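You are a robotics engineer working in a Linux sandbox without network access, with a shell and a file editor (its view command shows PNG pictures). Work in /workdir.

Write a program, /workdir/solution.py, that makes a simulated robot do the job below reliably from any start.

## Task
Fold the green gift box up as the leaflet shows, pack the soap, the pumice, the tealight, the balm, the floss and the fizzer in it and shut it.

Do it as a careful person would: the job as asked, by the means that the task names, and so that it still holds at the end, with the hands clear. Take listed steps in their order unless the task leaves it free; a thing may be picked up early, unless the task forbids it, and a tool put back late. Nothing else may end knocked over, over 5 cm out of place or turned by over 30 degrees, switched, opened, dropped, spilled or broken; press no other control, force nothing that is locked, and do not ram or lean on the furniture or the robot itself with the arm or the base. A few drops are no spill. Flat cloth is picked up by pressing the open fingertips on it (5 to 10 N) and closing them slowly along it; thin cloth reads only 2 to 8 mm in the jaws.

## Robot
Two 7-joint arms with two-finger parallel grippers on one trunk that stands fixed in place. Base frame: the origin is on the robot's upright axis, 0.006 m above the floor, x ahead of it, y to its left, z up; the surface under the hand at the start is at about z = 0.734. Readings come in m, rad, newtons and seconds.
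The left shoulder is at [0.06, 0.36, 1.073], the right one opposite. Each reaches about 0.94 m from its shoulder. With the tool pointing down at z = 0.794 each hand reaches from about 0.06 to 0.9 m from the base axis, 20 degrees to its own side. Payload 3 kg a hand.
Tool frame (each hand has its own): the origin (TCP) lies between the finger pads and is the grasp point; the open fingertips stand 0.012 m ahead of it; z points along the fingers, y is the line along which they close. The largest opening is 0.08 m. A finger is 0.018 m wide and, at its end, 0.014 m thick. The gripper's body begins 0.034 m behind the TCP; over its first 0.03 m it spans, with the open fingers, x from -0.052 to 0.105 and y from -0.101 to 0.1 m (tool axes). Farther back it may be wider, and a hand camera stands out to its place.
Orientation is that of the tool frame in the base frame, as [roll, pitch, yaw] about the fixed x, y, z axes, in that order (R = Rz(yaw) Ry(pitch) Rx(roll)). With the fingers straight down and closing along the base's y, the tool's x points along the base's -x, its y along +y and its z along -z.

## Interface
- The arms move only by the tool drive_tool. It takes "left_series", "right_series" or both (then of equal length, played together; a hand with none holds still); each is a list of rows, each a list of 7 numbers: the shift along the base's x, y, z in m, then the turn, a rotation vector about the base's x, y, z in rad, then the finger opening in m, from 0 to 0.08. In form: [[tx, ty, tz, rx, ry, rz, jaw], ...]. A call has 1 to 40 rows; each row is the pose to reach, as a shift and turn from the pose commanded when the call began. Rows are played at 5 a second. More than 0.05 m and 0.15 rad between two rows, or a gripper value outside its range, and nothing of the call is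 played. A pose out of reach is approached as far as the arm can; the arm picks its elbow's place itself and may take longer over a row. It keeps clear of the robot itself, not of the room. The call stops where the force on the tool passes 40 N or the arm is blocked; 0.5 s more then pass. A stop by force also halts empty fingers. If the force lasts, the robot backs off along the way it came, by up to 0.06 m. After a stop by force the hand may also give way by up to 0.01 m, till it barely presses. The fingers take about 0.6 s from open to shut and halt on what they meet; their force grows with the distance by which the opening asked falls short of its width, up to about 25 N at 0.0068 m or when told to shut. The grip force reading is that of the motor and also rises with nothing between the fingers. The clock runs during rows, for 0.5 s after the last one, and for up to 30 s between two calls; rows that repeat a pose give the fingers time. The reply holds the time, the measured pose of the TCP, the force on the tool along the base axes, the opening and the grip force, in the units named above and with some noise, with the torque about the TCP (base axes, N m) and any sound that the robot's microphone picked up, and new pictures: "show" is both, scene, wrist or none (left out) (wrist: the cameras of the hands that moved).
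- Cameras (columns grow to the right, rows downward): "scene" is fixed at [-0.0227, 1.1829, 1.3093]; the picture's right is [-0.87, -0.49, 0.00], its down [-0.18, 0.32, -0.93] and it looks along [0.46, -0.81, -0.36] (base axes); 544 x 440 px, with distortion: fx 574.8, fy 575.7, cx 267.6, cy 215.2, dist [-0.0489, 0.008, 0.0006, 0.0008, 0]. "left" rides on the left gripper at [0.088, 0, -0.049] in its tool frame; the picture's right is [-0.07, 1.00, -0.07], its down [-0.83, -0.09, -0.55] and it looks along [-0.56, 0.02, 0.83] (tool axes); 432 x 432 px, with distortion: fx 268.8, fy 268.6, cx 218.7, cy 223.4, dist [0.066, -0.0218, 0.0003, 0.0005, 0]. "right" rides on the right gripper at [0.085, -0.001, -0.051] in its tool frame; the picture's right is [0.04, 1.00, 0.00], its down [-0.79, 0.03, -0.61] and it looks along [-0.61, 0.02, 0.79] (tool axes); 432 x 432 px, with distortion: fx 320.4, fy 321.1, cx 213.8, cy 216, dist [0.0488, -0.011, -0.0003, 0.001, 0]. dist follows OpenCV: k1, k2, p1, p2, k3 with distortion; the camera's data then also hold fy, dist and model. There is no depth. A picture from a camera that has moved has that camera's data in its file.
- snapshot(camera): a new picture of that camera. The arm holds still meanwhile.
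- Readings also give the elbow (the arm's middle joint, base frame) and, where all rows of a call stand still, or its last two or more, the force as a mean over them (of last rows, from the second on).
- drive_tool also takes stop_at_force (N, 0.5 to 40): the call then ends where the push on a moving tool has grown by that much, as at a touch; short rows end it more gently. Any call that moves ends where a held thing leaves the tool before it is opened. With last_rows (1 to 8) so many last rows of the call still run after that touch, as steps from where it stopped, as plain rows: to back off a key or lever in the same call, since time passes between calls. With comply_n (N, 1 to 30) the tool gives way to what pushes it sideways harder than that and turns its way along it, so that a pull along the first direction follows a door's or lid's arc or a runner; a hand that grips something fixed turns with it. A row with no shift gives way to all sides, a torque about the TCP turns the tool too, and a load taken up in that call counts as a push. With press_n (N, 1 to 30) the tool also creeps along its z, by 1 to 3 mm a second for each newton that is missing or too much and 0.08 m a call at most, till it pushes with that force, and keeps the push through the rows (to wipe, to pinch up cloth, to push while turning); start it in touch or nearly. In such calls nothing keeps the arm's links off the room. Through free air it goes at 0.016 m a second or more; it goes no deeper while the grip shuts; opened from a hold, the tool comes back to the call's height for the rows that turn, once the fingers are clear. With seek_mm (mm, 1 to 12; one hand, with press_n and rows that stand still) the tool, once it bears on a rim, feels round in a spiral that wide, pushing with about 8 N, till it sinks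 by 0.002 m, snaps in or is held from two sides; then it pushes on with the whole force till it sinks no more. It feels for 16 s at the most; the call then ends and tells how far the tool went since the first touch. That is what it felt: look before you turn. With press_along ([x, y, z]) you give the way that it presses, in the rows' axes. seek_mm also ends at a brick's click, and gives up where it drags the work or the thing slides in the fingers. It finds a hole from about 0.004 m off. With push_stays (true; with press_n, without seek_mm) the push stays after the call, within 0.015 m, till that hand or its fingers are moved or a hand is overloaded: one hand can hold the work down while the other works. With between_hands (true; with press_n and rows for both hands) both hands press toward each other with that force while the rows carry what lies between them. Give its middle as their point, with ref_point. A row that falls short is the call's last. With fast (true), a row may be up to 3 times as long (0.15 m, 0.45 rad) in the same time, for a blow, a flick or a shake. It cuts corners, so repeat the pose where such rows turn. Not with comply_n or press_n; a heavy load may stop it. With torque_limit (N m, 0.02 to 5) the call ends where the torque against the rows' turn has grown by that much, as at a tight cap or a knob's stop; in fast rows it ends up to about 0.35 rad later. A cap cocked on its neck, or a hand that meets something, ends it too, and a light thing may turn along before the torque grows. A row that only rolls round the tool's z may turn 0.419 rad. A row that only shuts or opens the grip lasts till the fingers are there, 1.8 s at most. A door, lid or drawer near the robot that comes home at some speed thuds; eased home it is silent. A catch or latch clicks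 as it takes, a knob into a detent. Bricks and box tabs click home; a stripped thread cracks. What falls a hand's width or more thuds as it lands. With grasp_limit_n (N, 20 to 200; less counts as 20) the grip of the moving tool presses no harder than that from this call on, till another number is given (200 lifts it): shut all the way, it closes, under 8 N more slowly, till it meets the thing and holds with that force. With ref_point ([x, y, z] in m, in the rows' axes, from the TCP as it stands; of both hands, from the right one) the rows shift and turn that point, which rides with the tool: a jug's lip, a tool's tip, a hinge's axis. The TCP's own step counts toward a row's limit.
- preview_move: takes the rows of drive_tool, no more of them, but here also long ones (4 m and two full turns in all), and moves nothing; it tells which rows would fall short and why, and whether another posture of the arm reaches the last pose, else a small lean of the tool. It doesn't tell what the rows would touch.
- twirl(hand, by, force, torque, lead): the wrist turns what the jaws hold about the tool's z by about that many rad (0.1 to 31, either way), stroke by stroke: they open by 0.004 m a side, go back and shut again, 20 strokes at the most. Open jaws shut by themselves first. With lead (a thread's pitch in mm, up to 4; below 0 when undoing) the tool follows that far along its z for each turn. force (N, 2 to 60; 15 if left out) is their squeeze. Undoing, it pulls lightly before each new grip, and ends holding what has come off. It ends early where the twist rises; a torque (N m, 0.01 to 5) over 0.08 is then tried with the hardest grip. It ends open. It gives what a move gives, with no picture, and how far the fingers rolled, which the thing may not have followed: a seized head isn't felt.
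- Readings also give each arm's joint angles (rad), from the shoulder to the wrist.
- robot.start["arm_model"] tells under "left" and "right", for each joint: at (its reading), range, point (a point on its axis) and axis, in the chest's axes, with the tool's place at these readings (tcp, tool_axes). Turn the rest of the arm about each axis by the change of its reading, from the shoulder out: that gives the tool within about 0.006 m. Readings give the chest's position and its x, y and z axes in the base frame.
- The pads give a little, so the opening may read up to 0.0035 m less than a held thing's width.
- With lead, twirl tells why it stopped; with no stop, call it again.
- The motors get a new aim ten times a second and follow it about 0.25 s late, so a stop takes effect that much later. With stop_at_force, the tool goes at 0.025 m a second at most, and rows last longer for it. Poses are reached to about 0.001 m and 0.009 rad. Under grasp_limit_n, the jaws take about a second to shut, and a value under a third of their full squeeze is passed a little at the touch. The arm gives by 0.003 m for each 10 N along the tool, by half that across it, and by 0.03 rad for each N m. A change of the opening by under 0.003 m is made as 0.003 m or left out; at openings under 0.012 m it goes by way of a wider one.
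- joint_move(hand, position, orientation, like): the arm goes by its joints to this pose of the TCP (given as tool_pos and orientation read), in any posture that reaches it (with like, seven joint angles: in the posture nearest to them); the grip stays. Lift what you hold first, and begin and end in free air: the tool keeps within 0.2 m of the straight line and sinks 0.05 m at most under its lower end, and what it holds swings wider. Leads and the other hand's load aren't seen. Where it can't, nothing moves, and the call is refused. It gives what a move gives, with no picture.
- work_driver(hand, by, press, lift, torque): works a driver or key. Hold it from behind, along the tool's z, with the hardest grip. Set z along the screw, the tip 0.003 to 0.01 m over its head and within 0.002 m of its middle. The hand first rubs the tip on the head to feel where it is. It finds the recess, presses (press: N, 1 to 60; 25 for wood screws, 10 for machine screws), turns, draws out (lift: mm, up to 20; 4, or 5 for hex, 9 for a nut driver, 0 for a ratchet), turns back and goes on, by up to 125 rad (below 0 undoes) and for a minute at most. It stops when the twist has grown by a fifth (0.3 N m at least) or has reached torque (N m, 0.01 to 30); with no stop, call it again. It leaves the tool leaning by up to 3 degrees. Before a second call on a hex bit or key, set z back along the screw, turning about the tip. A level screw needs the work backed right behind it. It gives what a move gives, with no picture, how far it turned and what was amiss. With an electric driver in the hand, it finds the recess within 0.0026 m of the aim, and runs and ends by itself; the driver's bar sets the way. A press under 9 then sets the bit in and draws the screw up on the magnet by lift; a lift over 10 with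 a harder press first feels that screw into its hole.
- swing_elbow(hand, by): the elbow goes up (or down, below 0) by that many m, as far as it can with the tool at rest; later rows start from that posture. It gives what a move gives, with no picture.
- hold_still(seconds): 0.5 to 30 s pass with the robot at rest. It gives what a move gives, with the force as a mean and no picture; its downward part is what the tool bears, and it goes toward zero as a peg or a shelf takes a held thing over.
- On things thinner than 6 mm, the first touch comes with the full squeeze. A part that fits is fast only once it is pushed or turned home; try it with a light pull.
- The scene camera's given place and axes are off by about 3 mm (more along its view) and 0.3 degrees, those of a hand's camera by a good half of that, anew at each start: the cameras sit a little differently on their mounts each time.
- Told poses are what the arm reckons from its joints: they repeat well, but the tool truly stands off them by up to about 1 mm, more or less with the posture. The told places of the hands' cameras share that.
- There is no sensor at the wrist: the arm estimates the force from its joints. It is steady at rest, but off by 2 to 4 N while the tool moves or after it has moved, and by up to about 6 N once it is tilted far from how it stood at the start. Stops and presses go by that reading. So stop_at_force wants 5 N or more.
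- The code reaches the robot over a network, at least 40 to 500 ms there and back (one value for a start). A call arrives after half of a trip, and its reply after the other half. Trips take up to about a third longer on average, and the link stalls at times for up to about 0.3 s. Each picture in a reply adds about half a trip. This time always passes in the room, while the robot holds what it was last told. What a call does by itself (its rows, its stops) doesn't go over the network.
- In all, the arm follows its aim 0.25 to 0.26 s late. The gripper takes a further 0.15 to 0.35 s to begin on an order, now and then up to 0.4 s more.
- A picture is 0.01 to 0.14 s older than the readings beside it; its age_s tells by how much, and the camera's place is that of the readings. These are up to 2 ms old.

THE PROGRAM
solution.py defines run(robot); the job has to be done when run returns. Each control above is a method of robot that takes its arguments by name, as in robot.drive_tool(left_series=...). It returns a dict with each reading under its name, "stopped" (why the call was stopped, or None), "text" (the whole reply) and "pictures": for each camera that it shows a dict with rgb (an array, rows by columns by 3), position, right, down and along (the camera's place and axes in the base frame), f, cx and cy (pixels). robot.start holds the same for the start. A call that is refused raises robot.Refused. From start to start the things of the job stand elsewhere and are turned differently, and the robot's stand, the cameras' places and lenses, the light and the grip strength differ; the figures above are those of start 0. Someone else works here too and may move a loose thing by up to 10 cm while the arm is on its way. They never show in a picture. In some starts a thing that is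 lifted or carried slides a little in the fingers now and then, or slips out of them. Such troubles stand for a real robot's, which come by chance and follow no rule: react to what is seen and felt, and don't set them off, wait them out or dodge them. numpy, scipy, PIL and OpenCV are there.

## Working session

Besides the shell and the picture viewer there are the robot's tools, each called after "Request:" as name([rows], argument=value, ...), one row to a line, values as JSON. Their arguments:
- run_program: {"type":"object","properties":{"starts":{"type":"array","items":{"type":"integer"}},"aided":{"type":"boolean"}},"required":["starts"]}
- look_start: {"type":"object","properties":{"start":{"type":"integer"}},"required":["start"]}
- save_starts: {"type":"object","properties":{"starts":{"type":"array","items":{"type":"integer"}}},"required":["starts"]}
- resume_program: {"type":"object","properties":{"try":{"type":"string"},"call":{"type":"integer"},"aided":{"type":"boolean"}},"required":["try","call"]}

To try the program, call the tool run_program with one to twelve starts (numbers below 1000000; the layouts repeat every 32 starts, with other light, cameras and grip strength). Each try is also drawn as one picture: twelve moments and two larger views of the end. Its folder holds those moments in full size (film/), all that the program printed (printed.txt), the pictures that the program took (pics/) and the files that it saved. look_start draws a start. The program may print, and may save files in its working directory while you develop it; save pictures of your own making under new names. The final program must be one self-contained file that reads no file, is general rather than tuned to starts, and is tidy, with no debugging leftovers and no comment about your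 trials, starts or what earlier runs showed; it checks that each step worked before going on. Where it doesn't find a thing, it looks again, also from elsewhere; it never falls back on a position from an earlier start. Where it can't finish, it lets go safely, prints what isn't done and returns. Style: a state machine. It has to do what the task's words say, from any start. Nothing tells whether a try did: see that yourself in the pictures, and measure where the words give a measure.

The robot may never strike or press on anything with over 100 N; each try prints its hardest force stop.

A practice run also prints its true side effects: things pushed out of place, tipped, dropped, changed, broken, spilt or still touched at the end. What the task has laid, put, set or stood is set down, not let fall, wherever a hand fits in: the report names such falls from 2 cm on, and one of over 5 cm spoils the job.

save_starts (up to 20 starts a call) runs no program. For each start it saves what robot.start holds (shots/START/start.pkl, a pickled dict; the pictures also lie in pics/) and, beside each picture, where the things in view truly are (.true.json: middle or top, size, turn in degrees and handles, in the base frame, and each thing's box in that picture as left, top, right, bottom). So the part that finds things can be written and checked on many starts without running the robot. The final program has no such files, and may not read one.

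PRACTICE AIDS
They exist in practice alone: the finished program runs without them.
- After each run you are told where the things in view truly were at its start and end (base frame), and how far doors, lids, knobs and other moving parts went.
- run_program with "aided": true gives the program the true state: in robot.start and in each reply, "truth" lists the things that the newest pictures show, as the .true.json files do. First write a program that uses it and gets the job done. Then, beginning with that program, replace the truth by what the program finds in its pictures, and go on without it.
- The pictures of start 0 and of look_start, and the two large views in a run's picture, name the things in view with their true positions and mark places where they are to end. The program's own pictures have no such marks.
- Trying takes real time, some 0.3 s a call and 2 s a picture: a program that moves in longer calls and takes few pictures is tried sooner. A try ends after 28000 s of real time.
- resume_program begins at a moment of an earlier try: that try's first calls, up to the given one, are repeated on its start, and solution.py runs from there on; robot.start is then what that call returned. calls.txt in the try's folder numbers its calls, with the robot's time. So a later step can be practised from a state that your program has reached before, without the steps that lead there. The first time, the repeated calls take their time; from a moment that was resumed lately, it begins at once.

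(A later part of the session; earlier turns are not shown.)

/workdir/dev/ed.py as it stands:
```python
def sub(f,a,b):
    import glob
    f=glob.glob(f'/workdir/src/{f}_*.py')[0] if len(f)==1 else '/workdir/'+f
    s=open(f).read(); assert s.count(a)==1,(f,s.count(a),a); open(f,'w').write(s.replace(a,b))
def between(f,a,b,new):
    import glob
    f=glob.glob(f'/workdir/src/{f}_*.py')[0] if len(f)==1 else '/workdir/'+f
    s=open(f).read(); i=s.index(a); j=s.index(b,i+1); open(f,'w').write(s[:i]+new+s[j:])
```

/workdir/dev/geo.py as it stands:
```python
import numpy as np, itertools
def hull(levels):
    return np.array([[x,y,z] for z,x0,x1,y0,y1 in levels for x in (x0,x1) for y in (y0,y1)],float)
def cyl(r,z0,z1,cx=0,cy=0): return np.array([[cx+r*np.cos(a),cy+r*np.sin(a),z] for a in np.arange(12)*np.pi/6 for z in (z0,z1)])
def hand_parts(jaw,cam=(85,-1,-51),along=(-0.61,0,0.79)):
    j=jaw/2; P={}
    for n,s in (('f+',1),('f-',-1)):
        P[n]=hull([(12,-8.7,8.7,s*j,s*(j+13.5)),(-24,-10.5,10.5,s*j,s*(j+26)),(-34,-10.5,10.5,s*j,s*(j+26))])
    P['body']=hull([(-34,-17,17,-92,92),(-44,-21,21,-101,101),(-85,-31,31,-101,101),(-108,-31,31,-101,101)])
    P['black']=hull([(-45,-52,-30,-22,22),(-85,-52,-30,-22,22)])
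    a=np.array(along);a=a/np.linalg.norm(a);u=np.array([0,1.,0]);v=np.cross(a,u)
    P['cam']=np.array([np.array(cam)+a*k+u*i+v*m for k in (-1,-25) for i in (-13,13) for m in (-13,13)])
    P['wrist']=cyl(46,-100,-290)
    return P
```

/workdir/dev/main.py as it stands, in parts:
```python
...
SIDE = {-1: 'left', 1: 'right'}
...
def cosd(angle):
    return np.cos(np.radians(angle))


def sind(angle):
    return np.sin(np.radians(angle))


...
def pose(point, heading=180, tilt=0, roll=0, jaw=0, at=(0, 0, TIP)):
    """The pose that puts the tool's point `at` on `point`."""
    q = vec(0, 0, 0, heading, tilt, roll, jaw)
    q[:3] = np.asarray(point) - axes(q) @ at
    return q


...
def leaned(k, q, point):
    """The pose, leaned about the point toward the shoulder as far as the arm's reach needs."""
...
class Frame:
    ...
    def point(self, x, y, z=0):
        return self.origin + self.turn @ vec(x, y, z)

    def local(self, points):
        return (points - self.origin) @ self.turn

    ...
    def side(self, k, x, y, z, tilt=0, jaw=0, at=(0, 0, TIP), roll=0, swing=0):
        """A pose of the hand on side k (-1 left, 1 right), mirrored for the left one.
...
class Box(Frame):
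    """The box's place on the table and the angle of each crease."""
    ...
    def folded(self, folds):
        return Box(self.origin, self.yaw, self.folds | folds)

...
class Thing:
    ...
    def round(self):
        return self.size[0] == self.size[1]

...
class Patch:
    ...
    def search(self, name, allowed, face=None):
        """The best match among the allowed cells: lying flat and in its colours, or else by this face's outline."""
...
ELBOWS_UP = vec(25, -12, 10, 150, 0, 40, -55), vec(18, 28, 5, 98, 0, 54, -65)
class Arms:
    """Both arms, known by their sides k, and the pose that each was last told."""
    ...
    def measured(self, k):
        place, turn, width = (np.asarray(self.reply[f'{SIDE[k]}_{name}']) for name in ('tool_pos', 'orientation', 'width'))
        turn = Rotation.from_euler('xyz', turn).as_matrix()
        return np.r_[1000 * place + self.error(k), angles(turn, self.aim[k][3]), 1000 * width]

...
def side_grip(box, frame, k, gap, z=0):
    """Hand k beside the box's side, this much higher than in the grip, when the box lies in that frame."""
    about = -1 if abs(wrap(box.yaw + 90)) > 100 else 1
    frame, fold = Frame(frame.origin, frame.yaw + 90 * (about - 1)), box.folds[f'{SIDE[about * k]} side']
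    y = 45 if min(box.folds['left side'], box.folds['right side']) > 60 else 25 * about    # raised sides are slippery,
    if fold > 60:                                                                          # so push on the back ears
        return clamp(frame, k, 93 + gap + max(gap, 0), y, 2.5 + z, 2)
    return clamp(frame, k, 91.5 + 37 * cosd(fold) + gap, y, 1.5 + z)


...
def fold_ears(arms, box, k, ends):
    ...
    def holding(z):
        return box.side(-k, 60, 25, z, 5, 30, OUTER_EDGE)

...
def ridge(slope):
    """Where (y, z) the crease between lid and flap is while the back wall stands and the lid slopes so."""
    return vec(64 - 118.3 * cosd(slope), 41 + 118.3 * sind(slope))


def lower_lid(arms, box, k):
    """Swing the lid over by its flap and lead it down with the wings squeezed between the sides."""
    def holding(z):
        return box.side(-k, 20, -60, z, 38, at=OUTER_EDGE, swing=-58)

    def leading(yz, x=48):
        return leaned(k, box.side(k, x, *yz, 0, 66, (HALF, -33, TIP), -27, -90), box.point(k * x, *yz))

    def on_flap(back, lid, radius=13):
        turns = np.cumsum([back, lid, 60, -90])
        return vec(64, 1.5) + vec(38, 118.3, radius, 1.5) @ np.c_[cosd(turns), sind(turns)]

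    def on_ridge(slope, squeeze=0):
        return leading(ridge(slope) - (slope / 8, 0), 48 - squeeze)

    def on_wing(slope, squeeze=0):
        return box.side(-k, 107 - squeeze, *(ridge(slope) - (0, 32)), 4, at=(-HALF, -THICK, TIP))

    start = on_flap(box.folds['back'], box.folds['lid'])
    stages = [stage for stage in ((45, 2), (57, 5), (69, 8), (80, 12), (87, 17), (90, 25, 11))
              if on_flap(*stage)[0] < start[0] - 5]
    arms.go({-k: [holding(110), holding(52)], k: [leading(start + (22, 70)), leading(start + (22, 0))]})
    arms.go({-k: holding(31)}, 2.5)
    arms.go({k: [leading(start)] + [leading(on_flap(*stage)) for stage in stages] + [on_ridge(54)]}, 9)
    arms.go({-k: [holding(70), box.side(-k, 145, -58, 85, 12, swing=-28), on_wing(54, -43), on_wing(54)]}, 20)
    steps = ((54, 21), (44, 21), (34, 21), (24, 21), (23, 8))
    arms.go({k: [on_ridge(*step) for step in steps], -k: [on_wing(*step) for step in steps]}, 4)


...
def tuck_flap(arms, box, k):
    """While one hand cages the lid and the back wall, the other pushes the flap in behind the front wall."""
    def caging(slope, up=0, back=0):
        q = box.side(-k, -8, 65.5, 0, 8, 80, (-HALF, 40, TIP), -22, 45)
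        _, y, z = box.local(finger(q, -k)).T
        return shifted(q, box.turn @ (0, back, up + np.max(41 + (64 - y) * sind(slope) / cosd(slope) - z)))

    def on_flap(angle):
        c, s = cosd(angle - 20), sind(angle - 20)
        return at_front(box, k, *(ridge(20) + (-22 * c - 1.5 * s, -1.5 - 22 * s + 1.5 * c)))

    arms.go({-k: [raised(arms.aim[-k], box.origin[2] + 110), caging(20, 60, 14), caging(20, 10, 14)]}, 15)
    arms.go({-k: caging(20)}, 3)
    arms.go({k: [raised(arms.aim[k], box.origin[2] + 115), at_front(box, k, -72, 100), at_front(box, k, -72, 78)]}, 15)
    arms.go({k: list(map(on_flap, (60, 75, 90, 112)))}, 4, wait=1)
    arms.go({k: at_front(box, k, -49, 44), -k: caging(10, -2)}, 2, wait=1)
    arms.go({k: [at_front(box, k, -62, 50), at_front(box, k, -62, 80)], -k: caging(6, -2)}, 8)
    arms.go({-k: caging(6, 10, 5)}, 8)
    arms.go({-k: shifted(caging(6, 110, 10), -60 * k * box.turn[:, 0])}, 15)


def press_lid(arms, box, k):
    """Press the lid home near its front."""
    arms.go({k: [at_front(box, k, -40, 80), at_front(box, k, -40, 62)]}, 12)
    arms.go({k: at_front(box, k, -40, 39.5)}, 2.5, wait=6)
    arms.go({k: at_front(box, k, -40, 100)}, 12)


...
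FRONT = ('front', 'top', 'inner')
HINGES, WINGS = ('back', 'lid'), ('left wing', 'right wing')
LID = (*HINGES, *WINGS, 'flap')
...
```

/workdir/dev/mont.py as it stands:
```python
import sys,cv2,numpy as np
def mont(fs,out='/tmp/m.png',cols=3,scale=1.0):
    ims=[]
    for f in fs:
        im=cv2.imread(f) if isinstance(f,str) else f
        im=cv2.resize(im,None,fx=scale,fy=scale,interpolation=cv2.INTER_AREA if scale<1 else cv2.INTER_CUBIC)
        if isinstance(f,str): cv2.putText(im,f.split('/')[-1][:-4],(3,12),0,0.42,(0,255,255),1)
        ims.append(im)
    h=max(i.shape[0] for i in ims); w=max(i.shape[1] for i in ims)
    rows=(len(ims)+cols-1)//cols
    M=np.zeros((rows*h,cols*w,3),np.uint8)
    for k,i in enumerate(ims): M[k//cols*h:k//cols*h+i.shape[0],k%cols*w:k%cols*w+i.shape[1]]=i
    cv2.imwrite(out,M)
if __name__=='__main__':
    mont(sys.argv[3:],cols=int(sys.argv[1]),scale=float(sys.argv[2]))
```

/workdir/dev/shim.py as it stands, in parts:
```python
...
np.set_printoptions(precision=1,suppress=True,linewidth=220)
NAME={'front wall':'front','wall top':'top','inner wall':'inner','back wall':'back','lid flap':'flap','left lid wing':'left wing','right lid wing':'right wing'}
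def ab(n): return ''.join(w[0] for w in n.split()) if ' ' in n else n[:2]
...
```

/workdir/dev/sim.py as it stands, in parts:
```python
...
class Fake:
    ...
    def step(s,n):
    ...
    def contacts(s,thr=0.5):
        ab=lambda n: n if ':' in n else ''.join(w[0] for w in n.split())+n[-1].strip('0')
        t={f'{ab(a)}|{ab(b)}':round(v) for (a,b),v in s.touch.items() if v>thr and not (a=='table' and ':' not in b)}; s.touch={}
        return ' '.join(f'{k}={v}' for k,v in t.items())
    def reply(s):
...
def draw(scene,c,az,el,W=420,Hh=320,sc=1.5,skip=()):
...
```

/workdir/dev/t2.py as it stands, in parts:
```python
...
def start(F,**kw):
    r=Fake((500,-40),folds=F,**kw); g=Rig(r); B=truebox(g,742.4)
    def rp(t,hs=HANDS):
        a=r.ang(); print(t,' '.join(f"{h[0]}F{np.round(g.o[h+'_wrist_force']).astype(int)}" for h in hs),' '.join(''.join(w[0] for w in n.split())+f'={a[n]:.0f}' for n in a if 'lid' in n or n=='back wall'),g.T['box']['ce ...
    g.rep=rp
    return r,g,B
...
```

```bash
cd /workdir; for r in runs/07[457]*; do echo $r $(grep -A1 "fold_ears -1" $r/log.txt | tail -1 | sed 's/.*err//') $(grep -o "\[1 err [^]]*" $r/log.txt | tail -1); done; dev/d 075_start103 176 190 q
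```

```text
runs/074_start66 [-0.3 0.2] -0.5 at [ 0. 110.] -0 ls 86/85 lfe 90/89 lbe 90/87 rs 84/83 rfe 90/89 rbe 81/80 [1 err [ 0.1 0.4 -0.2
runs/074_start68 [-0. -0.4] -0.1 at [ 1. 110.] -0 ls 84/83 lfe 92/90 lbe 88/87 rs 83/83 rfe 91/90 rbe 81/79 [1 err [-0.3 0.3 -0.2
runs/074_start87 [-0.1 -0.9] -0.1 at [ 0. 108.] -0 ls 83/83 lfe 92/90 lbe 90/86 rs 84/84 rfe 94/92 rbe 79/77 [1 err [ 0. 0.3 -0.1
runs/074_start88 [ 0.8 -0.6] -0.6 at [ 0. 109.] 0 ls 82/82 lfe 92/91 lbe 88/86 rs 83/82 rfe 90/90 rbe 81/79 [1 err [ 0.2 -0.3 -0.3
runs/074_start90 [-0.4 -0.3] 0.1 at [ 1. 110.] 0 ls 83/83 lfe 92/90 lbe 87/86 rs 85/84 rfe 90/88 rbe 81/80 [1 err [-0.2 0.6 -0.1
runs/074_start91 [ 0.6 -1.1] 0.4 at [ 1. 109.] 0 ls 90/88 lfe 92/91 lbe 93/89 rs 83/82 rfe 91/90 rbe 81/79 [1 err [-0. 0.1 -0.8
runs/074_start92 [ 1. -0.5] 0.3 at [ 0. 107.] 0 ls 82/83 lfe 89/88 lbe 90/87 rs 84/84 rfe 90/89 rbe 80/78 [1 err [ 0.1 0.2 -0.1
runs/074_start95 [ 0. -0.5] 0.2 at [ 65. 111.] 0 ls 92/92 lfe 91/89 lbe 93/89 rs 93/92 rfe 91/89 rbe 81/77 [1 err [ 0.2 -0.1 -0.1
runs/075_start103 [ 0.2 -0.4] 0.1 at [ 46. 112.] 0 ls 91/91 lfe 94/92 lbe 95/91 rs 93/92 rfe 93/92 rbe 78/76 [1 err [ 0.2 0.1 -0.3
runs/075_start106 [-0.3 1.6] -0.3 at [ -1. 107.] -0 ls 83/81 lfe 93/91 lbe 87/86 rs 84/84 rfe 90/88 rbe 80/79 [1 err [ 0.5 0.4 -0.2
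runs/075_start129 [-0.7 0.5] -0.2 at [ 1. 106.] -0 ls 86/85 lfe 91/89 lbe 88/87 rs 84/84 rfe 91/89 rbe 81/80 [1 err [ 0.2 0.4 -0.8
runs/075_start163 [-0.5 1.8] 0.3 at [ 0. 107.] 0 ls 92/91 lfe 94/92 lbe 96/91 rs 86/85 rfe 91/89 rbe 81/79 [1 err [ 0.2 -0. 0.
runs/075_start197 [ 0.2 -0.8] 0.4 at [ 0. 84.] 0 ls 85/84 lfe 90/89 lbe 86/85 rs 86/84 rfe 90/90 rbe 80/79 [1 err [-0.2 0.1 0.1
runs/075_start232 [-0.3 -0. ] 0.0 at [ -1. 108.] -0 ls 85/84 lfe 89/88 lbe 87/87 rs 84/83 rfe 90/90 rbe 80/79 [1 err [-0.1 0.4 -0.3
runs/075_start267 [-0.4 -0.3] -0.2 at [ 0. 110.] -0 ls 84/83 lfe 90/89 lbe 89/87 rs 82/82 rfe 92/91 rbe 78/77 [1 err [-0.1 0.1 -0.2
runs/075_start96 [ 0.9 -0.3] 0.4 at [ 1. 107.] -0 ls 85/84 lfe 91/89 lbe 88/86 rs 84/84 rfe 92/90 rbe 80/78 [1 err [-0.2 0.1 -0.3
runs/077_start103 [ 0.8 -0.1] 0.3 at [ 46. 110.] -1 ls 90/90 lfe 92/90 lbe 95/91 rs 93/92 rfe 93/92 rbe 79/77 [1 err [ 0.1 -0.1 -0.2
runs/077_start127 [0.1 0.4] -0.3 at [ 59. 110.] -0 ls 85/84 lfe 93/91 lbe 89/87 rs 91/91 rfe 92/90 rbe 83/81 [1 err [ 0.4 0.3 -0.3
runs/077_start135 [-0.3 -0.4] 0.1 at [ 46. 112.] 0 ls 84/84 lfe 90/88 lbe 87/86 rs 93/92 rfe 90/89 rbe 82/79 [1 err [ 0.2 0.2 -0.2
runs/077_start167 [0. 0.6] -0.1 at [ 50. 108.] -0 ls 92/92 lfe 92/90 lbe 93/90 rs 92/91 rfe 91/90 rbe 83/80 [1 err [-0.2 0.6 -0.4
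176 travel 713 |[-0.2 0.9 0.4] F[ 0 2 -1] w79.9 q[-47, 52, 87, 125, -59, 67, -14] |[0.3 0.2 0.3] F[-1 2 -2] w79.7 q[-56, 62, 91, 126, -66, 75, -28] 
179 travel 713 |[ 0.1 -0.1 -0.2] F[-1 2 0] w79.9 q[-46, 52, 86, 124, -59, 67, -15] |[-0.3 0.2 0.2] F[-2 0 -1] w79.7 q[-56, 62, 91, 125, -66, 75, -28] 
180 fold_ears 818 |[-0.2 0.2 -0.3] F[0 2 0] w0.0 q[-53, 54, 74, 152, -85, 43, 8] |[ 0.3 0. -0.3] F[-1 0 0] w30.0 q[-41, 73, 68, 124, -85, 58, -17] 
181 fold_ears 819 |[-0.4 0.2 -0.2] F[0 2 0] w0.0 q[-53, 54, 74, 152, -85, 43, 8] |[0.5 0.1 5.8] F[-2 -2 14] w29.7 q[-41, 73, 67, 124, -86, 57, -17] 
182 fold_ears 821 |[-0.2 0.6 -0. ] F[ 1 -1 0] w0.0 q[-46, 56, 64, 148, -94, 41, 12] |[0.6 0.2 5.8] F[-3 -1 15] w29.7 q[-41, 73, 67, 124, -86, 57, -17] 
183 fold_ears 822 |[ 0.3 -0.3 1.2] F[-2 1 1] w0.0 q[-34, 63, 65, 133, -87, 46, 8] |[1. 0.5 5.5] F[ 0 0 13] w29.7 q[-41, 73, 67, 124, -86, 57, -17] 
184 fold_ears 825 |[-0.2 0.6 0.4] F[ 0 2 -2] w0.0 q[-35, 60, 72, 138, -83, 49, 12] |[1. 0.5 5.5] F[-1 0 15] w29.7 q[-41, 73, 67, 124, -86, 57, -17] 
185 fold_ears 821 |[-0.5 0. -0.6] F[0 1 0] w0.0 q[-42, 68, 64, 119, -78, 50, -17] |[1. 0.6 5.5] F[ 0 0 13] w29.7 q[-41, 73, 67, 124, -86, 57, -17] 
186 fold_ears 822 |[-0.5 0.3 1.7] F[1 1 3] w0.0 q[-33, 67, 65, 120, -80, 50, -6] |[1. 0.7 5.5] F[ 0 0 13] w29.7 q[-41, 73, 67, 124, -86, 57, -17] 
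187 fold_ears 825 |[0.1 0.5 0.3] F[0 2 0] w0.0 q[-31, 68, 69, 112, -74, 55, -12] |[1. 0.8 5.5] F[-1 0 14] w29.7 q[-41, 73, 67, 124, -86, 57, -17] 
188 fold_ears 826 |[ 0.2 0.5 -0.4] F[0 1 0] w0.0 q[-31, 68, 69, 112, -74, 55, -12] |[-0.2 0. -0.2] F[0 1 0] w30.0 q[-44, 69, 74, 127, -80, 60, -19] 
189 travel 713 |[ 0.2 -0.2 -0.6] F[-1 1 2] w79.9 q[-46, 55, 87, 124, -61, 69, -14] |[-0.1 -0.1 -0. ] F[ 0 0 -2] w79.9 q[-55, 62, 91, 125, -65, 75, -28] 
```

```bash
cd /workdir/dev; cat sim.py; cat t40.py; ls -lt | head -20; nproc
```

```text
"""own rough physics stand-in for designing strokes"""
import numpy as np, mujoco, cv2
from scipy.spatial import ConvexHull
from scipy.spatial.transform import Rotation as Rot
import geo
FLIP=np.diag([1.,-1,-1])
def rect(x0,x1,y0,y1): return [(x0,y0),(x1,y0),(x1,y1),(x0,y1)]
def mir(p,k): return [(k*x,y) for x,y in p]
PARTS={'box':(None,None,None,[rect(-90,90,-55,62.5),rect(-90,90,-62.5,-60),rect(-32,32,-60,-55),rect(68,90,-60,-55),rect(-90,-68,-60,-55)],0)}
for k,n in ((-1,'left'),(1,'right')):
    PARTS[n+' side']=('box',(k*91.5,0),(0,-k,0),[mir(rect(91.5,128.5,-61,61),k)],122)
    PARTS[n+' front ear']=(n+' side',(k*110,-61),(-1,0,0),[mir([(95,-61),(126.7,-61),(126.7,-89),(117.5,-109),(95,-109)],k)],32)
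    PARTS[n+' back ear']=(n+' side',(k*110,61),(1,0,0),[mir([(95,61),(126.7,61),(126.7,87),(117.5,106),(95,106)],k)],32)
PARTS['front wall']=('box',(0,-64),(-1,0,0),[rect(-92.5,92.5,-102,-64)],183)
PARTS['wall top']=('front wall',(0,-102),(-1,0,0),[rect(-88,88,-109,-102)],176)
PARTS['inner wall']=('wall top',(0,-109),(-1,0,0),[[(-88,-109),(88,-109),(85.5,-144),(-85.5,-144)],rect(33,67,-147,-144),rect(-67,-33,-147,-144)],176)
PARTS['back wall']=('box',(0,64),(1,0,0),[rect(-91.5,91.5,64,102)],183)
PARTS['lid']=('back wall',(0,102),(1,0,0),[rect(-86.7,86.7,102,220.3)],174)
PARTS['lid flap']=('lid',(0,220.3),(1,0,0),[[(-81,220.3),(81,220.3),(70.5,249),(-70.5,249)]],162)
for k,n in ((-1,'left'),(1,'right')):
    PARTS[n+' lid wing']=('lid',(k*86.7,160),(0,-k,0),[mir([(86.7,213),(116,202),(116,141),(108,126),(99,114),(92,109),(86.7,107.5)],k)],105)
class Fake:
    class Refused(Exception): pass
    def __init__(s,c=(412,-40),yaw=-90,edge=387,z=742.4,kk=1.0,ratio=0.53,yld=16.7,fr=4.6,mu=0.5,folds=None,err=None,load=0,zoff=0,fmu=0):
        s.ratio,s.yld=ratio,np.radians(yld); s.z=z; s.err=err or {h:np.zeros(3) for h in ('left','right')}
        assets=[]; s.verts={}; s.My={}
        def geom(name,v,extra):
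            v=np.array(v,float)/1000; s.verts[name]=v
            assets.append(f'<mesh name="{name}" vertex="{" ".join(map(str,v.ravel()))}"/>')
            return f'<geom name="{name}" type="mesh" mesh="{name}" {extra}/>'
        def body(n):
            par,piv,ax,polys,L=PARTS[n]; piv=piv or (0,0); pp=(PARTS[par][1] or (0,0)) if par else (0,0)
            if par:
                My=0.115*L/122*kk; K=My/np.radians(yld); s.My[n]=My
                x=f'<body name="{n}" pos="{(piv[0]-pp[0])/1000} {(piv[1]-pp[1])/1000} 0"><joint name="{n}" axis="{ax[0]} {ax[1]} {ax[2]}" stiffness="{K}" frictionloss="{My*0.075}" damping="{My*0.03}" armature="{My*3e-4}" solreffriction="0.004 1" solimpfriction="0.99 0.999 0.001"/>'
            else:
                x=f'<body name="{n}" pos="{c[0]/1000} {c[1]/1000} {(z+1.5+zoff)/1000}" euler="0 0 {yaw}"><joint type="free" armature="0.00002"/>'
                if load: x+=f'<geom name="load" type="box" size=".07 .04 .009" pos="0 0.003 0.0106" mass="{load}"/>'
            for i,p in enumerate(polys): x+=geom(f'{n}{i}',[(a-piv[0],b-piv[1],t) for a,b in p for t in (-1.5,1.5)],'density="170"')
            for m in PARTS:
                if PARTS[m][0]==n: x+=body(m)
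            return x+'</body>'
        hands='';act=''
        for h in ('left','right'):
            P=geo.hand_parts(0)
            hands+=f'<body name="{h}" gravcomp="1"><inertial pos="0 0 0" mass="2" diaginertia=".01 .01 .01"/>'
            for i,a in enumerate(('1 0 0','0 1 0','0 0 1')):
                hands+=f'<joint name="{h}{i}" type="slide" axis="{a}"/>'; act+=f'<position joint="{h}{i}" kp="2400" kv="120"/>'
            for i,a in enumerate(('0 0 1','0 1 0','1 0 0')):
                hands+=f'<joint name="{h}{i+3}" axis="{a}"/>'; act+=f'<position joint="{h}{i+3}" kp="33" kv="1.5"/>'
            for n,v in P.items():
                if n[0]!='f': hands+=geom(h[0]+':'+n,v@FLIP,'mass="0"')
            for n,sg in (('f+',-1),('f-',1)):
                hands+=f'<body name="{h}{n}" gravcomp="1"><joint name="{h}{n}" type="slide" axis="0 {sg} 0" damping="150"/>'+geom(h[0]+':'+n,P[n]@FLIP,f'mass="0.1" friction="{max(mu,fmu)}"')+'</body>'
            hands+='</body>'
            act+=f'<position joint="{h}f+" kp="14000" forcerange="-50 50"/>'
        xml=f'''<mujoco><option timestep="0.001" integrator="implicitfast" cone="elliptic" impratio="5"><flag multiccd="enable"/></option><default><geom friction="{mu}" solref="0.003 1" solimp="0.98 0.995 0.0005"/></default>
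<worldbody><geom name="table" type="box" size="0.3 0.8 0.015" pos="{edge/1000+0.3} 0 {z/1000-0.015}"/>{body('box')}{hands}</worldbody>
<asset>{"".join(assets)}</asset><contact><exclude body1="leftf+" body2="leftf-"/><exclude body1="rightf+" body2="rightf-"/></contact>
<equality><joint joint1="leftf+" joint2="leftf-" solref="0.003 1"/><joint joint1="rightf+" joint2="rightf-" solref="0.003 1"/></equality><actuator>{act}</actuator></mujoco>'''
        s.m=mujoco.MjModel.from_xml_string(xml); s.d=mujoco.MjData(s.m)
        s.names=[n for n in PARTS if n!='box']; s.ia=np.array([s.m.joint(n).qposadr[0] for n in s.names])
        s.cmd={'left':np.array([.45,.2,.95,np.pi/2,0,0,0]),'right':np.array([.45,-.25,.95,1.5*np.pi,0,0,0])}
        s.ih={h:s.m.joint(h+'0').qposadr[0] for h in s.cmd}
        for i,h in enumerate(s.cmd): s.d.qpos[s.ih[h]:s.ih[h]+6]=s.cmd[h][:6]; s.d.ctrl[7*i:7*i+7]=s.cmd[h]
        s.ij=np.array([s.m.joint(n).id for n in s.names]); s.Myv=np.array([s.My[n] for n in s.names]); s.top=np.full(len(s.names),s.yld)
        for n,a in (folds or {}).items():
            a=np.radians(np.broadcast_to(a,2)); j=s.m.joint(n).qposadr[0]; s.d.qpos[j]=a[0]; s.m.qpos_spring[j]=a[1]; s.top[s.names.index(n)]=a[1]/(ratio+0.1)+s.yld
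        s.frames=[]; s.touch={}; s.latch=False; s.peak={}
        s.m.jnt_stiffness[s.ij]=s.Myv/(s.top-ratio*(s.top-s.yld))
        s.step(200); s.start=s.reply()
    def step(s,n):
        for _ in range(n//10):
            mujoco.mj_step(s.m,s.d,10)
            q=s.d.qpos[s.ia]; r=s.m.qpos_spring[s.ia]
            s.top=np.maximum(s.top,q); r0=s.ratio*(s.top-s.yld); r=np.maximum(r,r0)
            r=r+np.maximum(0,(s.ratio+0.113)*(q-s.yld)-r)*0.01/6
            s.m.qpos_spring[s.ia]=r; s.m.jnt_stiffness[s.ij]=s.Myv/np.maximum(s.top-r0,r-q)
            for n_,a in zip(s.names,np.degrees(q)): s.peak[n_]=max(s.peak.get(n_,0),a)
        f=np.zeros(6); cur={}
        for i in range(s.d.ncon):
            c=s.d.contact[i]; mujoco.mj_contactForce(s.m,s.d,i,f)
            key=(s.m.geom(c.geom1).name,s.m.geom(c.geom2).name); cur[key]=cur.get(key,0)+f[0]
        s.cur=cur
        for k,v in cur.items(): s.touch[k]=max(s.touch.get(k,0),v)
    def ang(s): return dict(zip(s.names,np.degrees(s.d.qpos[s.ia])))
    def contacts(s,thr=0.5):
        ab=lambda n: n if ':' in n else ''.join(w[0] for w in n.split())+n[-1].strip('0')
        t={f'{ab(a)}|{ab(b)}':round(v) for (a,b),v in s.touch.items() if v>thr and not (a=='table' and ':' not in b)}; s.touch={}
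        return ' '.join(f'{k}={v}' for k,v in t.items())
    def reply(s):
        o=dict(stopped=None,text='time',pictures={},time=s.d.time)
        for i,h in enumerate(s.cmd):
            q=s.d.qpos[s.ih[h]:s.ih[h]+8]
            o[h+'_tool_pos']=q[:3]-s.err[h]/1000; o[h+'_orientation']=Rot.from_matrix(Rot.from_euler('ZYX',q[3:6]).as_matrix()@FLIP).as_euler('xyz')
            o[h+'_width']=q[6]+q[7]; o[h+'_wrist_force']=-s.d.actuator_force[7*i:7*i+3]
        b=s.d.body('box'); R=b.xmat.reshape(3,3)
        o['truth']=[dict(name='box',centre=np.round(b.xpos,4).tolist(),yaw=round(float(np.degrees(np.arctan2(R[1,0],R[0,0]))),1),tilt=round(np.degrees(np.arccos(min(1,R[2,2])))))]
        o['truth']+=[dict(name=n,now=a,pivot=s.d.body(n).xpos.copy()) for n,a in s.ang().items()]
        return o
    def hold_still(s,seconds): s.step(int(seconds*1000)); return s.reply()
    def snapshot(s,camera): return s.reply()
    def drive_tool(s,left_series=None,right_series=None,show='none',**kw):
        S={h:x for h,x in (('left',left_series),('right',right_series)) if x}; c0={h:s.cmd[h].copy() for h in S}
        for i in range(len(next(iter(S.values())))):
            a={h:s.cmd[h].copy() for h in S}
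            for h in S:
                r=S[h][i]; e=(Rot.from_rotvec(r[3:6])*Rot.from_euler('ZYX',c0[h][3:6])).as_euler('ZYX'); e[0]+=2*np.pi*round((a[h][3]-e[0])/2/np.pi)
                s.cmd[h]=np.r_[c0[h][:3]+r[:3],e,r[6]/2]
            for u in np.arange(1,11)/10:
                for j,h in enumerate(s.cmd):
                    if h in S: s.d.ctrl[7*j:7*j+7]=a[h]+(s.cmd[h]-a[h])*u+np.r_[s.err[h]/1000,0,0,0,0]
                s.step(20)
        s.step(300)
        if show!='none': s.frames.append(s.scene())
        return s.reply()
    def scene(s):
        out=[]
        for n,v in s.verts.items():
            b=s.d.body(s.m.geom(n).bodyid[0]); out.append((n,(v@b.xmat.reshape(3,3).T+b.xpos)*1000))
        t=s.m.geom('table'); out.append(('table',(t.pos+t.size*np.array([[a,b,c] for a in (-1,1) for b in (-1,1) for c in (-1,1)]))*1000))
        return out
def draw(scene,c,az,el,W=420,Hh=320,sc=1.5,skip=()):
    a=Rot.from_euler('ZY',[az,el],degrees=True).as_matrix(); al,rt,dn=a[:,0],-a[:,1],-a[:,2]
    im=np.full((Hh,W,3),255,np.uint8); Z=np.full((Hh,W),1e9); yy,xx=np.mgrid[:Hh,:W]
    for n,v in scene:
        if any(k in n for k in skip): continue
        P=np.c_[(v-c)@rt*sc+W/2,(v-c)@dn*sc+Hh/2,(v-c)@al*sc]; hull=ConvexHull(P)
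        col=np.array((120,170,210) if n=='table' else (220,200,200) if ':' in n else (60,120,230) if 'ear' in n else (200,170,40) if 'wing' in n or 'flap' in n or 'inner' in n else (90,190,80))
        for f,e in zip(hull.simplices,hull.equations):
            if e[2]>-1e-6: continue
            m=np.zeros((Hh,W),np.uint8); cv2.fillConvexPoly(m,np.round(P[f,:2]*16).astype(np.int32),1,shift=4)
            z=np.maximum(-(e[0]*xx+e[1]*yy+e[3])/e[2],P[f,2].min()); m=(m>0)&(z<Z); Z[m]=z[m]; im[m]=col*(0.6+0.4*(e[:3]@[-.3,-.6,-.74]))
    return im
from pics import *
L=looks('063_start40')
S=[l for l in L if l['by']=='survey']
l=S[2]; v=views(l)[0]; p=1000*np.array(l['T']['tealight']['centre']); p[2]=l['table']
P=Patch(v,p,60); print(P.search('tealight',np.ones(P.known.shape)))
print(P.known[15:45,15:45].mean(), P.colour[30,30]); print(v.eye + v.axes[:, 2] * (l['table'] - v.eye[2]) / v.axes[2, 2])
total 384
drwxr-xr-x 2 agent agent  4096 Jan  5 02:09 __pycache__
-rw-r--r-- 1 agent agent 80161 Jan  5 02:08 main.py
-rw-r--r-- 1 agent agent   800 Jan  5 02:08 e103.py
-rwxr-xr-x 1 agent agent  2088 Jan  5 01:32 s
-rw-r--r-- 1 agent agent  2754 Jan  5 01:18 p_.py
-rw-r--r-- 1 agent agent   943 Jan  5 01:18 evf.py
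-rw-r--r-- 1 agent agent  1121 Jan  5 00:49 exp2.py
drwxr-xr-x 2 agent agent  4096 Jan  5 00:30 bak069
-rw-r--r-- 1 agent agent   661 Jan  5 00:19 evlid.py
-rw-r--r-- 1 agent agent   784 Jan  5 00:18 evflap.py
-rwxr-xr-x 1 agent agent   189 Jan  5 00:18 use
-rw-r--r-- 1 agent agent   642 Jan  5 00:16 e90.py
-rw-r--r-- 1 agent agent   388 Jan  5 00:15 e88.py
-rw-r--r-- 1 agent agent  2060 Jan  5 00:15 pics.py
-rw-r--r-- 1 agent agent   433 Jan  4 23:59 t1.py
-rwxr-xr-x 1 agent agent   137 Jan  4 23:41 drops
-rw-r--r-- 1 agent agent  7863 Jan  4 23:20 shim.py
-rw-r--r-- 1 agent agent  1093 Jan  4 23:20 exp1.py
-rw-r--r-- 1 agent agent  1690 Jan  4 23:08 evb2.py
2
```

```bash
cd /workdir/dev; cat > st.py <<'E'
import main,sys,time
from main import *
from sim import Fake,draw
from mont import mont
np.set_printoptions(precision=1,suppress=True,linewidth=200)
NAME={'front wall':'front','wall top':'top','inner wall':'inner','back wall':'back','lid flap':'flap','left lid wing':'left wing','right lid wing':'right wing'}
class A(Arms):
    def __init__(s,r):
        s.robot=r; s.reply=r.start; s.sounds=''; s.postures=ELBOWS_UP; s.load=None; s.wide_errors=dict.fromkeys(SIDE,np.zeros(3))
        s.aim={-1:pose((0,0,0),90),1:pose((0,0,0),270)}; s.aim={k:s.measured(k) for k in SIDE}; s.log=[]; s.v=False
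    def play(s,rows,options):
        Arms.play(s,rows,dict(options,show='x')); b=s.box(); f=b.folds
        l=f"{sys._getframe(2).f_code.co_name[:5]} ba{f['back']:.0f} li{f['lid']:.0f} fl{f['flap']:.0f} w{f['left wing']:.0f},{f['right wing']:.0f} {s.b0.local(b.origin)[:2].round()} {b.yaw+90:.0f}"
        s.log.append(l)
        if s.v: print(l,s.robot.contacts(1.5))
    def box(s):
        T=s.robot.reply()['truth']; c=np.array(T[0]['centre'])*1000
        return Box((c[0],c[1],s.robot.z),T[0]['yaw']).folded({NAME.get(t['name'],t['name']):t['now'] for t in T[1:]})
def make(back=33,lid=0,flap=56,wing=56,mu=0.35,load=0.15,**kw):
    F={'left side':(90,86),'right side':(90,86),'front wall':(89,80),'wall top':(90,90),'inner wall':(90,90),'back wall':back,'lid':lid,'lid flap':flap,'left lid wing':wing,'right lid wing':wing}
    F|={f'{s} {e} ear':89 for s in('left','right') for e in('front','back')}
    r=Fake(c=(500,0),edge=392,mu=mu,folds=F,load=load,**kw); a=A(r); a.b0=a.box(); return a
def film(a,idx=None,az=90,el=0,cols=4):
    fr=a.robot.frames; mont([draw(fr[i],a.b0.point(0,30,80),az,el,320,260,0.95) for i in (idx or range(len(fr)))],cols=cols)
if __name__=='__main__':
    for ba,li in ((33,0),(21,21),(36,35),(44,45),(15,27)):
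        t=time.time(); a=make(ba,li); b=a.box(); lower_lid(a,b,-1); tuck_flap(a,b,-1); press_lid(a,b,-1)
        print(ba,li,round(time.time()-t),*[a.log[i] for i in (2,3,4,-1)],sep=' | ')
E
python st.py; cat geo.py
```

```text
33 | 0 | 6 | lower ba83 li41 fl60 w56,56 [0. 0.] 0 | lower ba83 li42 fl59 w56,56 [0. 0.] 0 | lower ba89 li67 fl58 w84,84 [-0. -4.] -0 | press ba87 li89 fl88 w85,85 [0. 1.] -0
21 | 21 | 2 | lower ba17 li18 fl59 w56,56 [0. 0.] 0 | lower ba17 li18 fl59 w56,56 [0. 0.] 0 | lower ba18 li19 fl58 w56,56 [0. 0.] 0 | press ba17 li19 fl56 w56,56 [0. 0.] 0
36 | 35 | 3 | lower ba35 li35 fl57 w56,56 [0. 0.] 0 | lower ba35 li35 fl57 w56,56 [0. 0.] 0 | lower ba34 li35 fl56 w56,56 [0. 0.] 0 | press ba30 li31 fl54 w56,56 [-0.  4.] -2
44 | 45 | 4 | lower ba45 li48 fl56 w56,56 [0. 0.] 0 | lower ba45 li48 fl56 w56,56 [0. 0.] 0 | lower ba45 li78 fl59 w56,59 [-8.  5.] 4 | press ba44 li58 fl57 w53,55 [-105.   61.] 42
15 | 27 | 2 | lower ba11 li24 fl58 w56,56 [0. 0.] 0 | lower ba12 li24 fl57 w56,56 [0. 0.] 0 | lower ba12 li25 fl57 w56,56 [0. 0.] 0 | press ba12 li25 fl56 w56,56 [0. 0.] 0
import numpy as np, itertools
def hull(levels):
    return np.array([[x,y,z] for z,x0,x1,y0,y1 in levels for x in (x0,x1) for y in (y0,y1)],float)
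def cyl(r,z0,z1,cx=0,cy=0): return np.array([[cx+r*np.cos(a),cy+r*np.sin(a),z] for a in np.arange(12)*np.pi/6 for z in (z0,z1)])
def hand_parts(jaw,cam=(85,-1,-51),along=(-0.61,0,0.79)):
    j=jaw/2; P={}
    for n,s in (('f+',1),('f-',-1)):
        P[n]=hull([(12,-8.7,8.7,s*j,s*(j+13.5)),(-24,-10.5,10.5,s*j,s*(j+26)),(-34,-10.5,10.5,s*j,s*(j+26))])
    P['body']=hull([(-34,-17,17,-92,92),(-44,-21,21,-101,101),(-85,-31,31,-101,101),(-108,-31,31,-101,101)])
    P['black']=hull([(-45,-52,-30,-22,22),(-85,-52,-30,-22,22)])
    a=np.array(along);a=a/np.linalg.norm(a);u=np.array([0,1.,0]);v=np.cross(a,u)
    P['cam']=np.array([np.array(cam)+a*k+u*i+v*m for k in (-1,-25) for i in (-13,13) for m in (-13,13)])
    P['wrist']=cyl(46,-100,-290)
    return P
```

```bash
cd /workdir/dev; python - <<'E'
from ed import *
sub('e',"return box.side(-k, 60, 25, z, 5, 30, OUTER_EDGE)","return box.side(-k, 60, 5, z, 5, 30, OUTER_EDGE)")
sub('e',"""    stages = [stage for stage in ((45, 2), (57, 5), (69, 8), (80, 12), (87, 17), (90, 25, 11))
              if on_flap(*stage)[0] < start[0] - 5]
""","""    soft = 0.75 * max(box.folds['lid'], 0)      # a lid that has been bent before gives way sooner than the back wall
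    stages = [on_flap(back - soft, lid + soft, radius) for back, lid, radius in (
        (45, 2, 13), (57, 5, 13), (69, 8, 13), (80, 12, 13), (87, 17, 13), (90, 25, 11))]
""")
sub('e',"[leading(start)] + [leading(on_flap(*stage)) for stage in stages] + [on_ridge(54)]","[leading(start)] + [leading(yz) for yz in stages if yz[0] < start[0] - 5] + [on_ridge(54)]")
E
./mk; cat > st2.py <<'E'
from st import *
for mu in (.3,.5):
  for ba,li in ((33,0),(30,8),(21,21),(36,35),(44,45),(44,55),(15,27)):
    t=time.time(); a=make(ba,li,mu=mu); r=a.robot; r.top[r.names.index('back wall')]=np.radians(90); r.step(300); b=a.box(); lower_lid(a,b,-1); tuck_flap(a,b,-1); press_lid(a,b,-1)
    print(ba,li,*[a.log[i] for i in (2,3,4,7,-1)],sep=' | ')
E
python st2.py
```

```text
33 | 0 | lower ba85 li40 fl60 w56,56 [0. 0.] 0 | lower ba84 li41 fl59 w56,56 [0. 0.] 0 | lower ba90 li66 fl58 w84,84 [ 0. -5.] -0 | tuck_ ba90 li66 fl57 w84,84 [ 0. -6.] -0 | press ba87 li89 fl88 w85,85 [0. 2.] -0
30 | 8 | lower ba83 li41 fl60 w56,56 [0. 0.] 0 | lower ba83 li42 fl59 w56,56 [0. 0.] 0 | lower ba90 li66 fl58 w84,84 [-0. -4.] -0 | tuck_ ba90 li66 fl57 w84,84 [-0. -5.] -0 | press ba87 li89 fl88 w85,85 [0. 1.] -0
21 | 21 | lower ba78 li47 fl61 w56,56 [0. 0.] 0 | lower ba77 li47 fl60 w56,56 [0. 0.] 0 | lower ba87 li69 fl59 w84,84 [-0.  0.] -0 | tuck_ ba90 li69 fl58 w84,84 [-0. -1.] -0 | press ba87 li89 fl88 w85,85 [0. 2.] -0
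36 | 35 | lower ba63 li59 fl60 w56,56 [0. 0.] 0 | lower ba62 li59 fl61 w56,56 [0. 0.] 0 | lower ba53 li71 fl71 w56,59 [-13.   3.] -1 | tuck_ ba48 li43 fl59 w56,59 [-119.  -10.] 12 | press ba39 li37 fl57 w56,59 [-121.  -12.] 12
44 | 45 | lower ba58 li63 fl59 w56,56 [0. 0.] 0 | lower ba58 li63 fl59 w56,56 [0. 0.] 0 | lower ba46 li73 fl74 w56,60 [-15.   3.] -1 | tuck_ ba27 li77 fl55 w56,65 [-88. -24.] 26 | press ba42 li49 fl56 w56,56 [-94. -11.] 16
44 | 55 | lower ba52 li68 fl57 w56,56 [0. 0.] 0 | lower ba52 li68 fl57 w56,56 [0. 0.] 0 | lower ba55 li78 fl60 w54,54 [-15.   4.] 1 | tuck_ ba51 li111 fl59 w-2,-2 [-29.  25.] 16 | press ba49 li67 fl57 w53,53 [-16.  16.] 14
15 | 27 | lower ba70 li53 fl60 w56,56 [0. 0.] 0 | lower ba70 li53 fl60 w56,56 [0. 0.] 0 | lower ba80 li68 fl69 w83,83 [-5. 16.] -5 | tuck_ ba91 li58 fl60 w83,83 [-5.  7.] -5 | press ba87 li89 fl87 w85,85 [-4.  2.] -2
33 | 0 | lower ba86 li39 fl60 w56,56 [0. 0.] 0 | lower ba85 li39 fl59 w56,56 [0. 0.] 0 | lower ba90 li66 fl58 w84,84 [ 0. -4.] -1 | tuck_ ba90 li66 fl57 w84,84 [ 0. -5.] -1 | press ba87 li90 fl87 w86,86 [-0.  0.] -0
30 | 8 | lower ba84 li40 fl60 w56,56 [0. 0.] 0 | lower ba84 li41 fl59 w56,56 [0. 0.] 0 | lower ba89 li67 fl58 w84,84 [ 0. -3.] -0 | tuck_ ba90 li67 fl57 w84,84 [ 0. -3.] -0 | press ba87 li90 fl87 w86,86 [0. 1.] -0
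21 | 21 | lower ba78 li46 fl60 w56,56 [0. 0.] 0 | lower ba78 li47 fl59 w56,56 [0. 0.] 0 | lower ba85 li71 fl59 w84,84 [-0.  0.] -0 | tuck_ ba88 li70 fl58 w84,84 [-0. -0.] -0 | press ba87 li90 fl87 w86,86 [0. 1.] -0
36 | 35 | lower ba64 li58 fl59 w56,56 [0. 0.] 0 | lower ba64 li58 fl59 w56,56 [0. 0.] 0 | lower ba76 li68 fl81 w46,93 [-4. 10.] -5 | tuck_ ba4 li128 fl57 w46,47 [-110.   23.] 31 | press ba41 li71 fl57 w54,59 [-116.   17.] 32
44 | 45 | lower ba59 li62 fl58 w56,56 [0. 0.] 0 | lower ba59 li62 fl58 w56,56 [0. 0.] 0 | lower ba65 li67 fl85 w54,65 [-8.  1.] -0 | tuck_ ba70 li96 fl52 w8,8 [-33.  15.] 16 | press ba52 li60 fl58 w53,55 [-24.   9.] 14
44 | 55 | lower ba53 li68 fl57 w56,56 [0. 0.] 0 | lower ba53 li67 fl57 w56,56 [0. 0.] 0 | lower ba42 li77 fl67 w56,60 [-11.  -0.] 0 | tuck_ ba50 li75 fl59 w52,67 [-102.    8.] 46 | press ba46 li60 fl57 w55,59 [-102.    8.] 46
15 | 27 | lower ba72 li52 fl59 w56,56 [0. 0.] 0 | lower ba72 li52 fl59 w56,56 [0. 0.] 0 | lower ba80 li69 fl77 w84,84 [-4. 11.] -4 | tuck_ ba91 li59 fl60 w83,83 [-4. 10.] -4 | press ba56 li39 fl54 w59,59 [-2.  1.] -6
```

```bash
cd /workdir/dev; cat > st3.py <<'E'
from st import *
from multiprocessing import Pool
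def lower2(arms,box,k,c=0.55,end=23,c2=0.3,dz=0.2):
    def holding(z):
        return box.side(-k, 20, -60, z, 38, at=OUTER_EDGE, swing=-58)
    def leading(yz, x=48):
        return leaned(k, box.side(k, x, *yz, 0, 66, (HALF, -33, TIP), -27, -90), box.point(k * x, *yz))
    def on_flap(back, lid, radius=13):
        turns = np.cumsum([back, lid, 60, -90])
        return vec(64, 1.5) + vec(38, 118.3, radius, 1.5) @ np.c_[cosd(turns), sind(turns)]
    def rid(slope): return ridge(slope)+vec(1,-dz)*soft*np.interp(slope,(23,44),(c2,c))
    def on_ridge(slope, squeeze=0):
        return leading(rid(slope) - (slope / 8, 0), 48 - squeeze)
    def on_wing(slope, squeeze=0):
        return box.side(-k, 107 - squeeze, *(rid(slope) - (0, 32)), 4, at=(-HALF, -THICK, TIP))
    start = on_flap(box.folds['back'], box.folds['lid'])
    soft = 0.75 * max(box.folds['lid'], 0)
    stages = [on_flap(back - soft, lid + soft, radius) for back, lid, radius in (
        (45, 2, 13), (57, 5, 13), (69, 8, 13), (80, 12, 13), (87, 17, 13), (90, 25, 11))]
    arms.go({-k: [holding(110), holding(52)], k: [leading(start + (22, 70)), leading(start + (22, 0))]})
    arms.go({-k: holding(31)}, 2.5)
    arms.go({k: [leading(start)] + [leading(yz) for yz in stages if yz[0] < start[0] - 5] + [on_ridge(54)]}, 9)
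    arms.go({-k: [holding(70), box.side(-k, 145, -58, 85, 12, swing=-28), on_wing(54, -43), on_wing(54)]}, 20)
    steps = ((54, 21), (44, 21), (34, 21), (end+1, 21), (end, 8))
    for step in steps: arms.go({k: on_ridge(*step), -k: on_wing(*step)}, 4)
def one(x):
    mu,ba,li,kw=x
    a=make(ba,li,mu=mu); r=a.robot; r.top[r.names.index('back wall')]=np.radians(90); r.step(300); b=a.box(); lower2(a,b,-1,**kw); tuck_flap(a,b,-1); press_lid(a,b,-1)
    if len(sys.argv)>1: film(a,[3,5,6,7,8,9,10,11,12,13,14,-1])
    return ' | '.join([str(x)]+[a.log[i][6:] for i in (3,6,8,11,-1)])
if __name__=='__main__':
  if len(sys.argv)>1: print(one(eval(sys.argv[1])))
  else:
    for l in Pool(2).map(one,[(mu,ba,li,kw) for kw in ({},dict(c=.6,c2=.5)) for mu in (.3,.5) for ba,li in ((21,21),(36,35),(44,47))]): print(l)
E
python st3.py
```

```text
(0.3, 21, 21, {}) | ba68 li56 fl59 w56,56 [0. 0.] 0 | ba82 li65 fl58 w92,90 [0. 0.] 0 | ba90 li67 fl58 w84,84 [0. 0.] -0 | ba90 li67 fl57 w84,84 [-1. -3.] 1 | ba87 li89 fl88 w85,85 [-0.  2.] 0
(0.3, 36, 35, {}) | ba59 li64 fl59 w56,56 [0. 0.] 0 | ba70 li67 fl59 w92,91 [ 0. -2.] 0 | ba84 li73 fl59 w84,84 [-0.  8.] 0 | ba88 li71 fl58 w84,84 [-0. -1.] 0 | ba87 li89 fl88 w85,85 [-0.  1.] 0
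(0.3, 44, 47, {}) | ba56 li68 fl57 w56,56 [0. 0.] 0 | ba67 li68 fl61 w90,91 [ 0. -2.] 0 | ba84 li74 fl60 w84,84 [-0.  7.] 0 | ba84 li75 fl58 w84,84 [-0. -2.] 1 | ba87 li89 fl88 w85,85 [0. 1.] 0
(0.5, 21, 21, {}) | ba69 li55 fl59 w56,56 [0. 0.] 0 | ba79 li67 fl58 w92,90 [0. 0.] -0 | ba86 li71 fl58 w84,84 [0. 0.] -0 | ba89 li70 fl57 w84,84 [ 0. -0.] -0 | ba87 li90 fl87 w86,86 [0. 1.] -0
(0.5, 36, 35, {}) | ba59 li64 fl59 w56,56 [0. 0.] 0 | ba65 li69 fl105 w87,91 [ 0. -1.] -0 | ba76 li65 fl62 w81,82 [-1. 21.] -9 | ba27 li28 fl58 w59,59 [-10.  22.] -6 | ba33 li31 fl55 w57,53 [-9. 24.] -7
(0.5, 44, 47, {}) | ba56 li68 fl57 w56,56 [0. 0.] 0 | ba66 li68 fl62 w91,90 [0. 0.] 0 | ba83 li74 fl60 w86,86 [-3. 19.] -2 | ba91 li62 fl59 w83,83 [-4. 18.] -2 | ba52 li52 fl57 w59,59 [-2. 12.] -2
(0.3, 21, 21, {'c': 0.6, 'c2': 0.5}) | ba68 li56 fl59 w56,56 [0. 0.] 0 | ba80 li67 fl58 w92,90 [0. 0.] -0 | ba87 li70 fl58 w84,84 [-0.  0.] -0 | ba89 li69 fl57 w84,84 [-0. -1.] -0 | ba87 li89 fl88 w85,85 [0. 2.] -0
(0.3, 36, 35, {'c': 0.6, 'c2': 0.5}) | ba58 li65 fl59 w56,56 [0. 0.] 0 | ba69 li67 fl59 w91,91 [ 0. -2.] 0 | ba84 li74 fl59 w84,84 [-0. 10.] 0 | ba88 li71 fl58 w84,84 [-0. -0.] 0 | ba87 li89 fl88 w85,85 [-0.  1.] 0
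(0.3, 44, 47, {'c': 0.6, 'c2': 0.5}) | ba54 li69 fl57 w56,56 [0. 0.] 0 | ba66 li69 fl60 w90,91 [ 0. -0.] 0 | ba84 li74 fl60 w84,84 [-0. 11.] 0 | ba88 li72 fl58 w84,84 [ 1. -0.] 2 | ba87 li89 fl88 w86,86 [2. 1.] 0
(0.5, 21, 21, {'c': 0.6, 'c2': 0.5}) | ba68 li56 fl59 w56,56 [0. 0.] 0 | ba78 li68 fl58 w93,90 [0. 0.] -0 | ba85 li72 fl58 w84,84 [0. 0.] -0 | ba88 li70 fl57 w84,84 [-0. -0.] -0 | ba87 li90 fl87 w86,86 [0. 1.] -0
(0.5, 36, 35, {'c': 0.6, 'c2': 0.5}) | ba58 li65 fl59 w56,56 [0. 0.] 0 | ba67 li68 fl60 w90,91 [ 0. -1.] -0 | ba84 li74 fl60 w84,84 [-0. 11.] 1 | ba91 li62 fl58 w83,83 [-1.  7.] 1 | ba57 li46 fl59 w59,59 [ 1. 11.] 0
(0.5, 44, 47, {'c': 0.6, 'c2': 0.5}) | ba54 li69 fl57 w56,56 [0. 0.] 0 | ba64 li69 fl60 w90,91 [ 1. -2.] -0 | ba83 li73 fl60 w84,84 [0. 0.] 0 | ba85 li74 fl58 w84,84 [ 0. -2.] 0 | ba87 li90 fl87 w86,86 [0. 1.] -0
```

```bash
cd /workdir/dev; python - <<'E'
from ed import *
sub('e',"caging(20, 60, 14), caging(20, 10, 14)","caging(20, 60, 24), caging(20, 6, 24)")
E
./mk; cat > st4.py <<'E'
from st3 import *
for kw in (dict(c=.5,c2=.5),dict(c=.6,c2=.6),dict(c=.6,c2=.4),dict(c=.5,c2=.5,dz=0)):
  R=Pool(2).map(one,[(mu,ba,li,kw) for mu in (.3,.4,.5) for ba,li in ((33,0),(15,27),(36,35),(44,47),(44,54))])
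  print(kw,''.join('+' if int(re.search(r'li(\d+)',l.split('|')[-1])[1])>85 and 'w8' in l.split('|')[-1] else '-' for l in R))
E
python st4.py
```

```text
{'c': 0.5, 'c2': 0.5} +++++++-++++-++
{'c': 0.6, 'c2': 0.6} +++++++++++++++
{'c': 0.6, 'c2': 0.4} +++++++++++++++
{'c': 0.5, 'c2': 0.5, 'dz': 0} ++---++---++---
```

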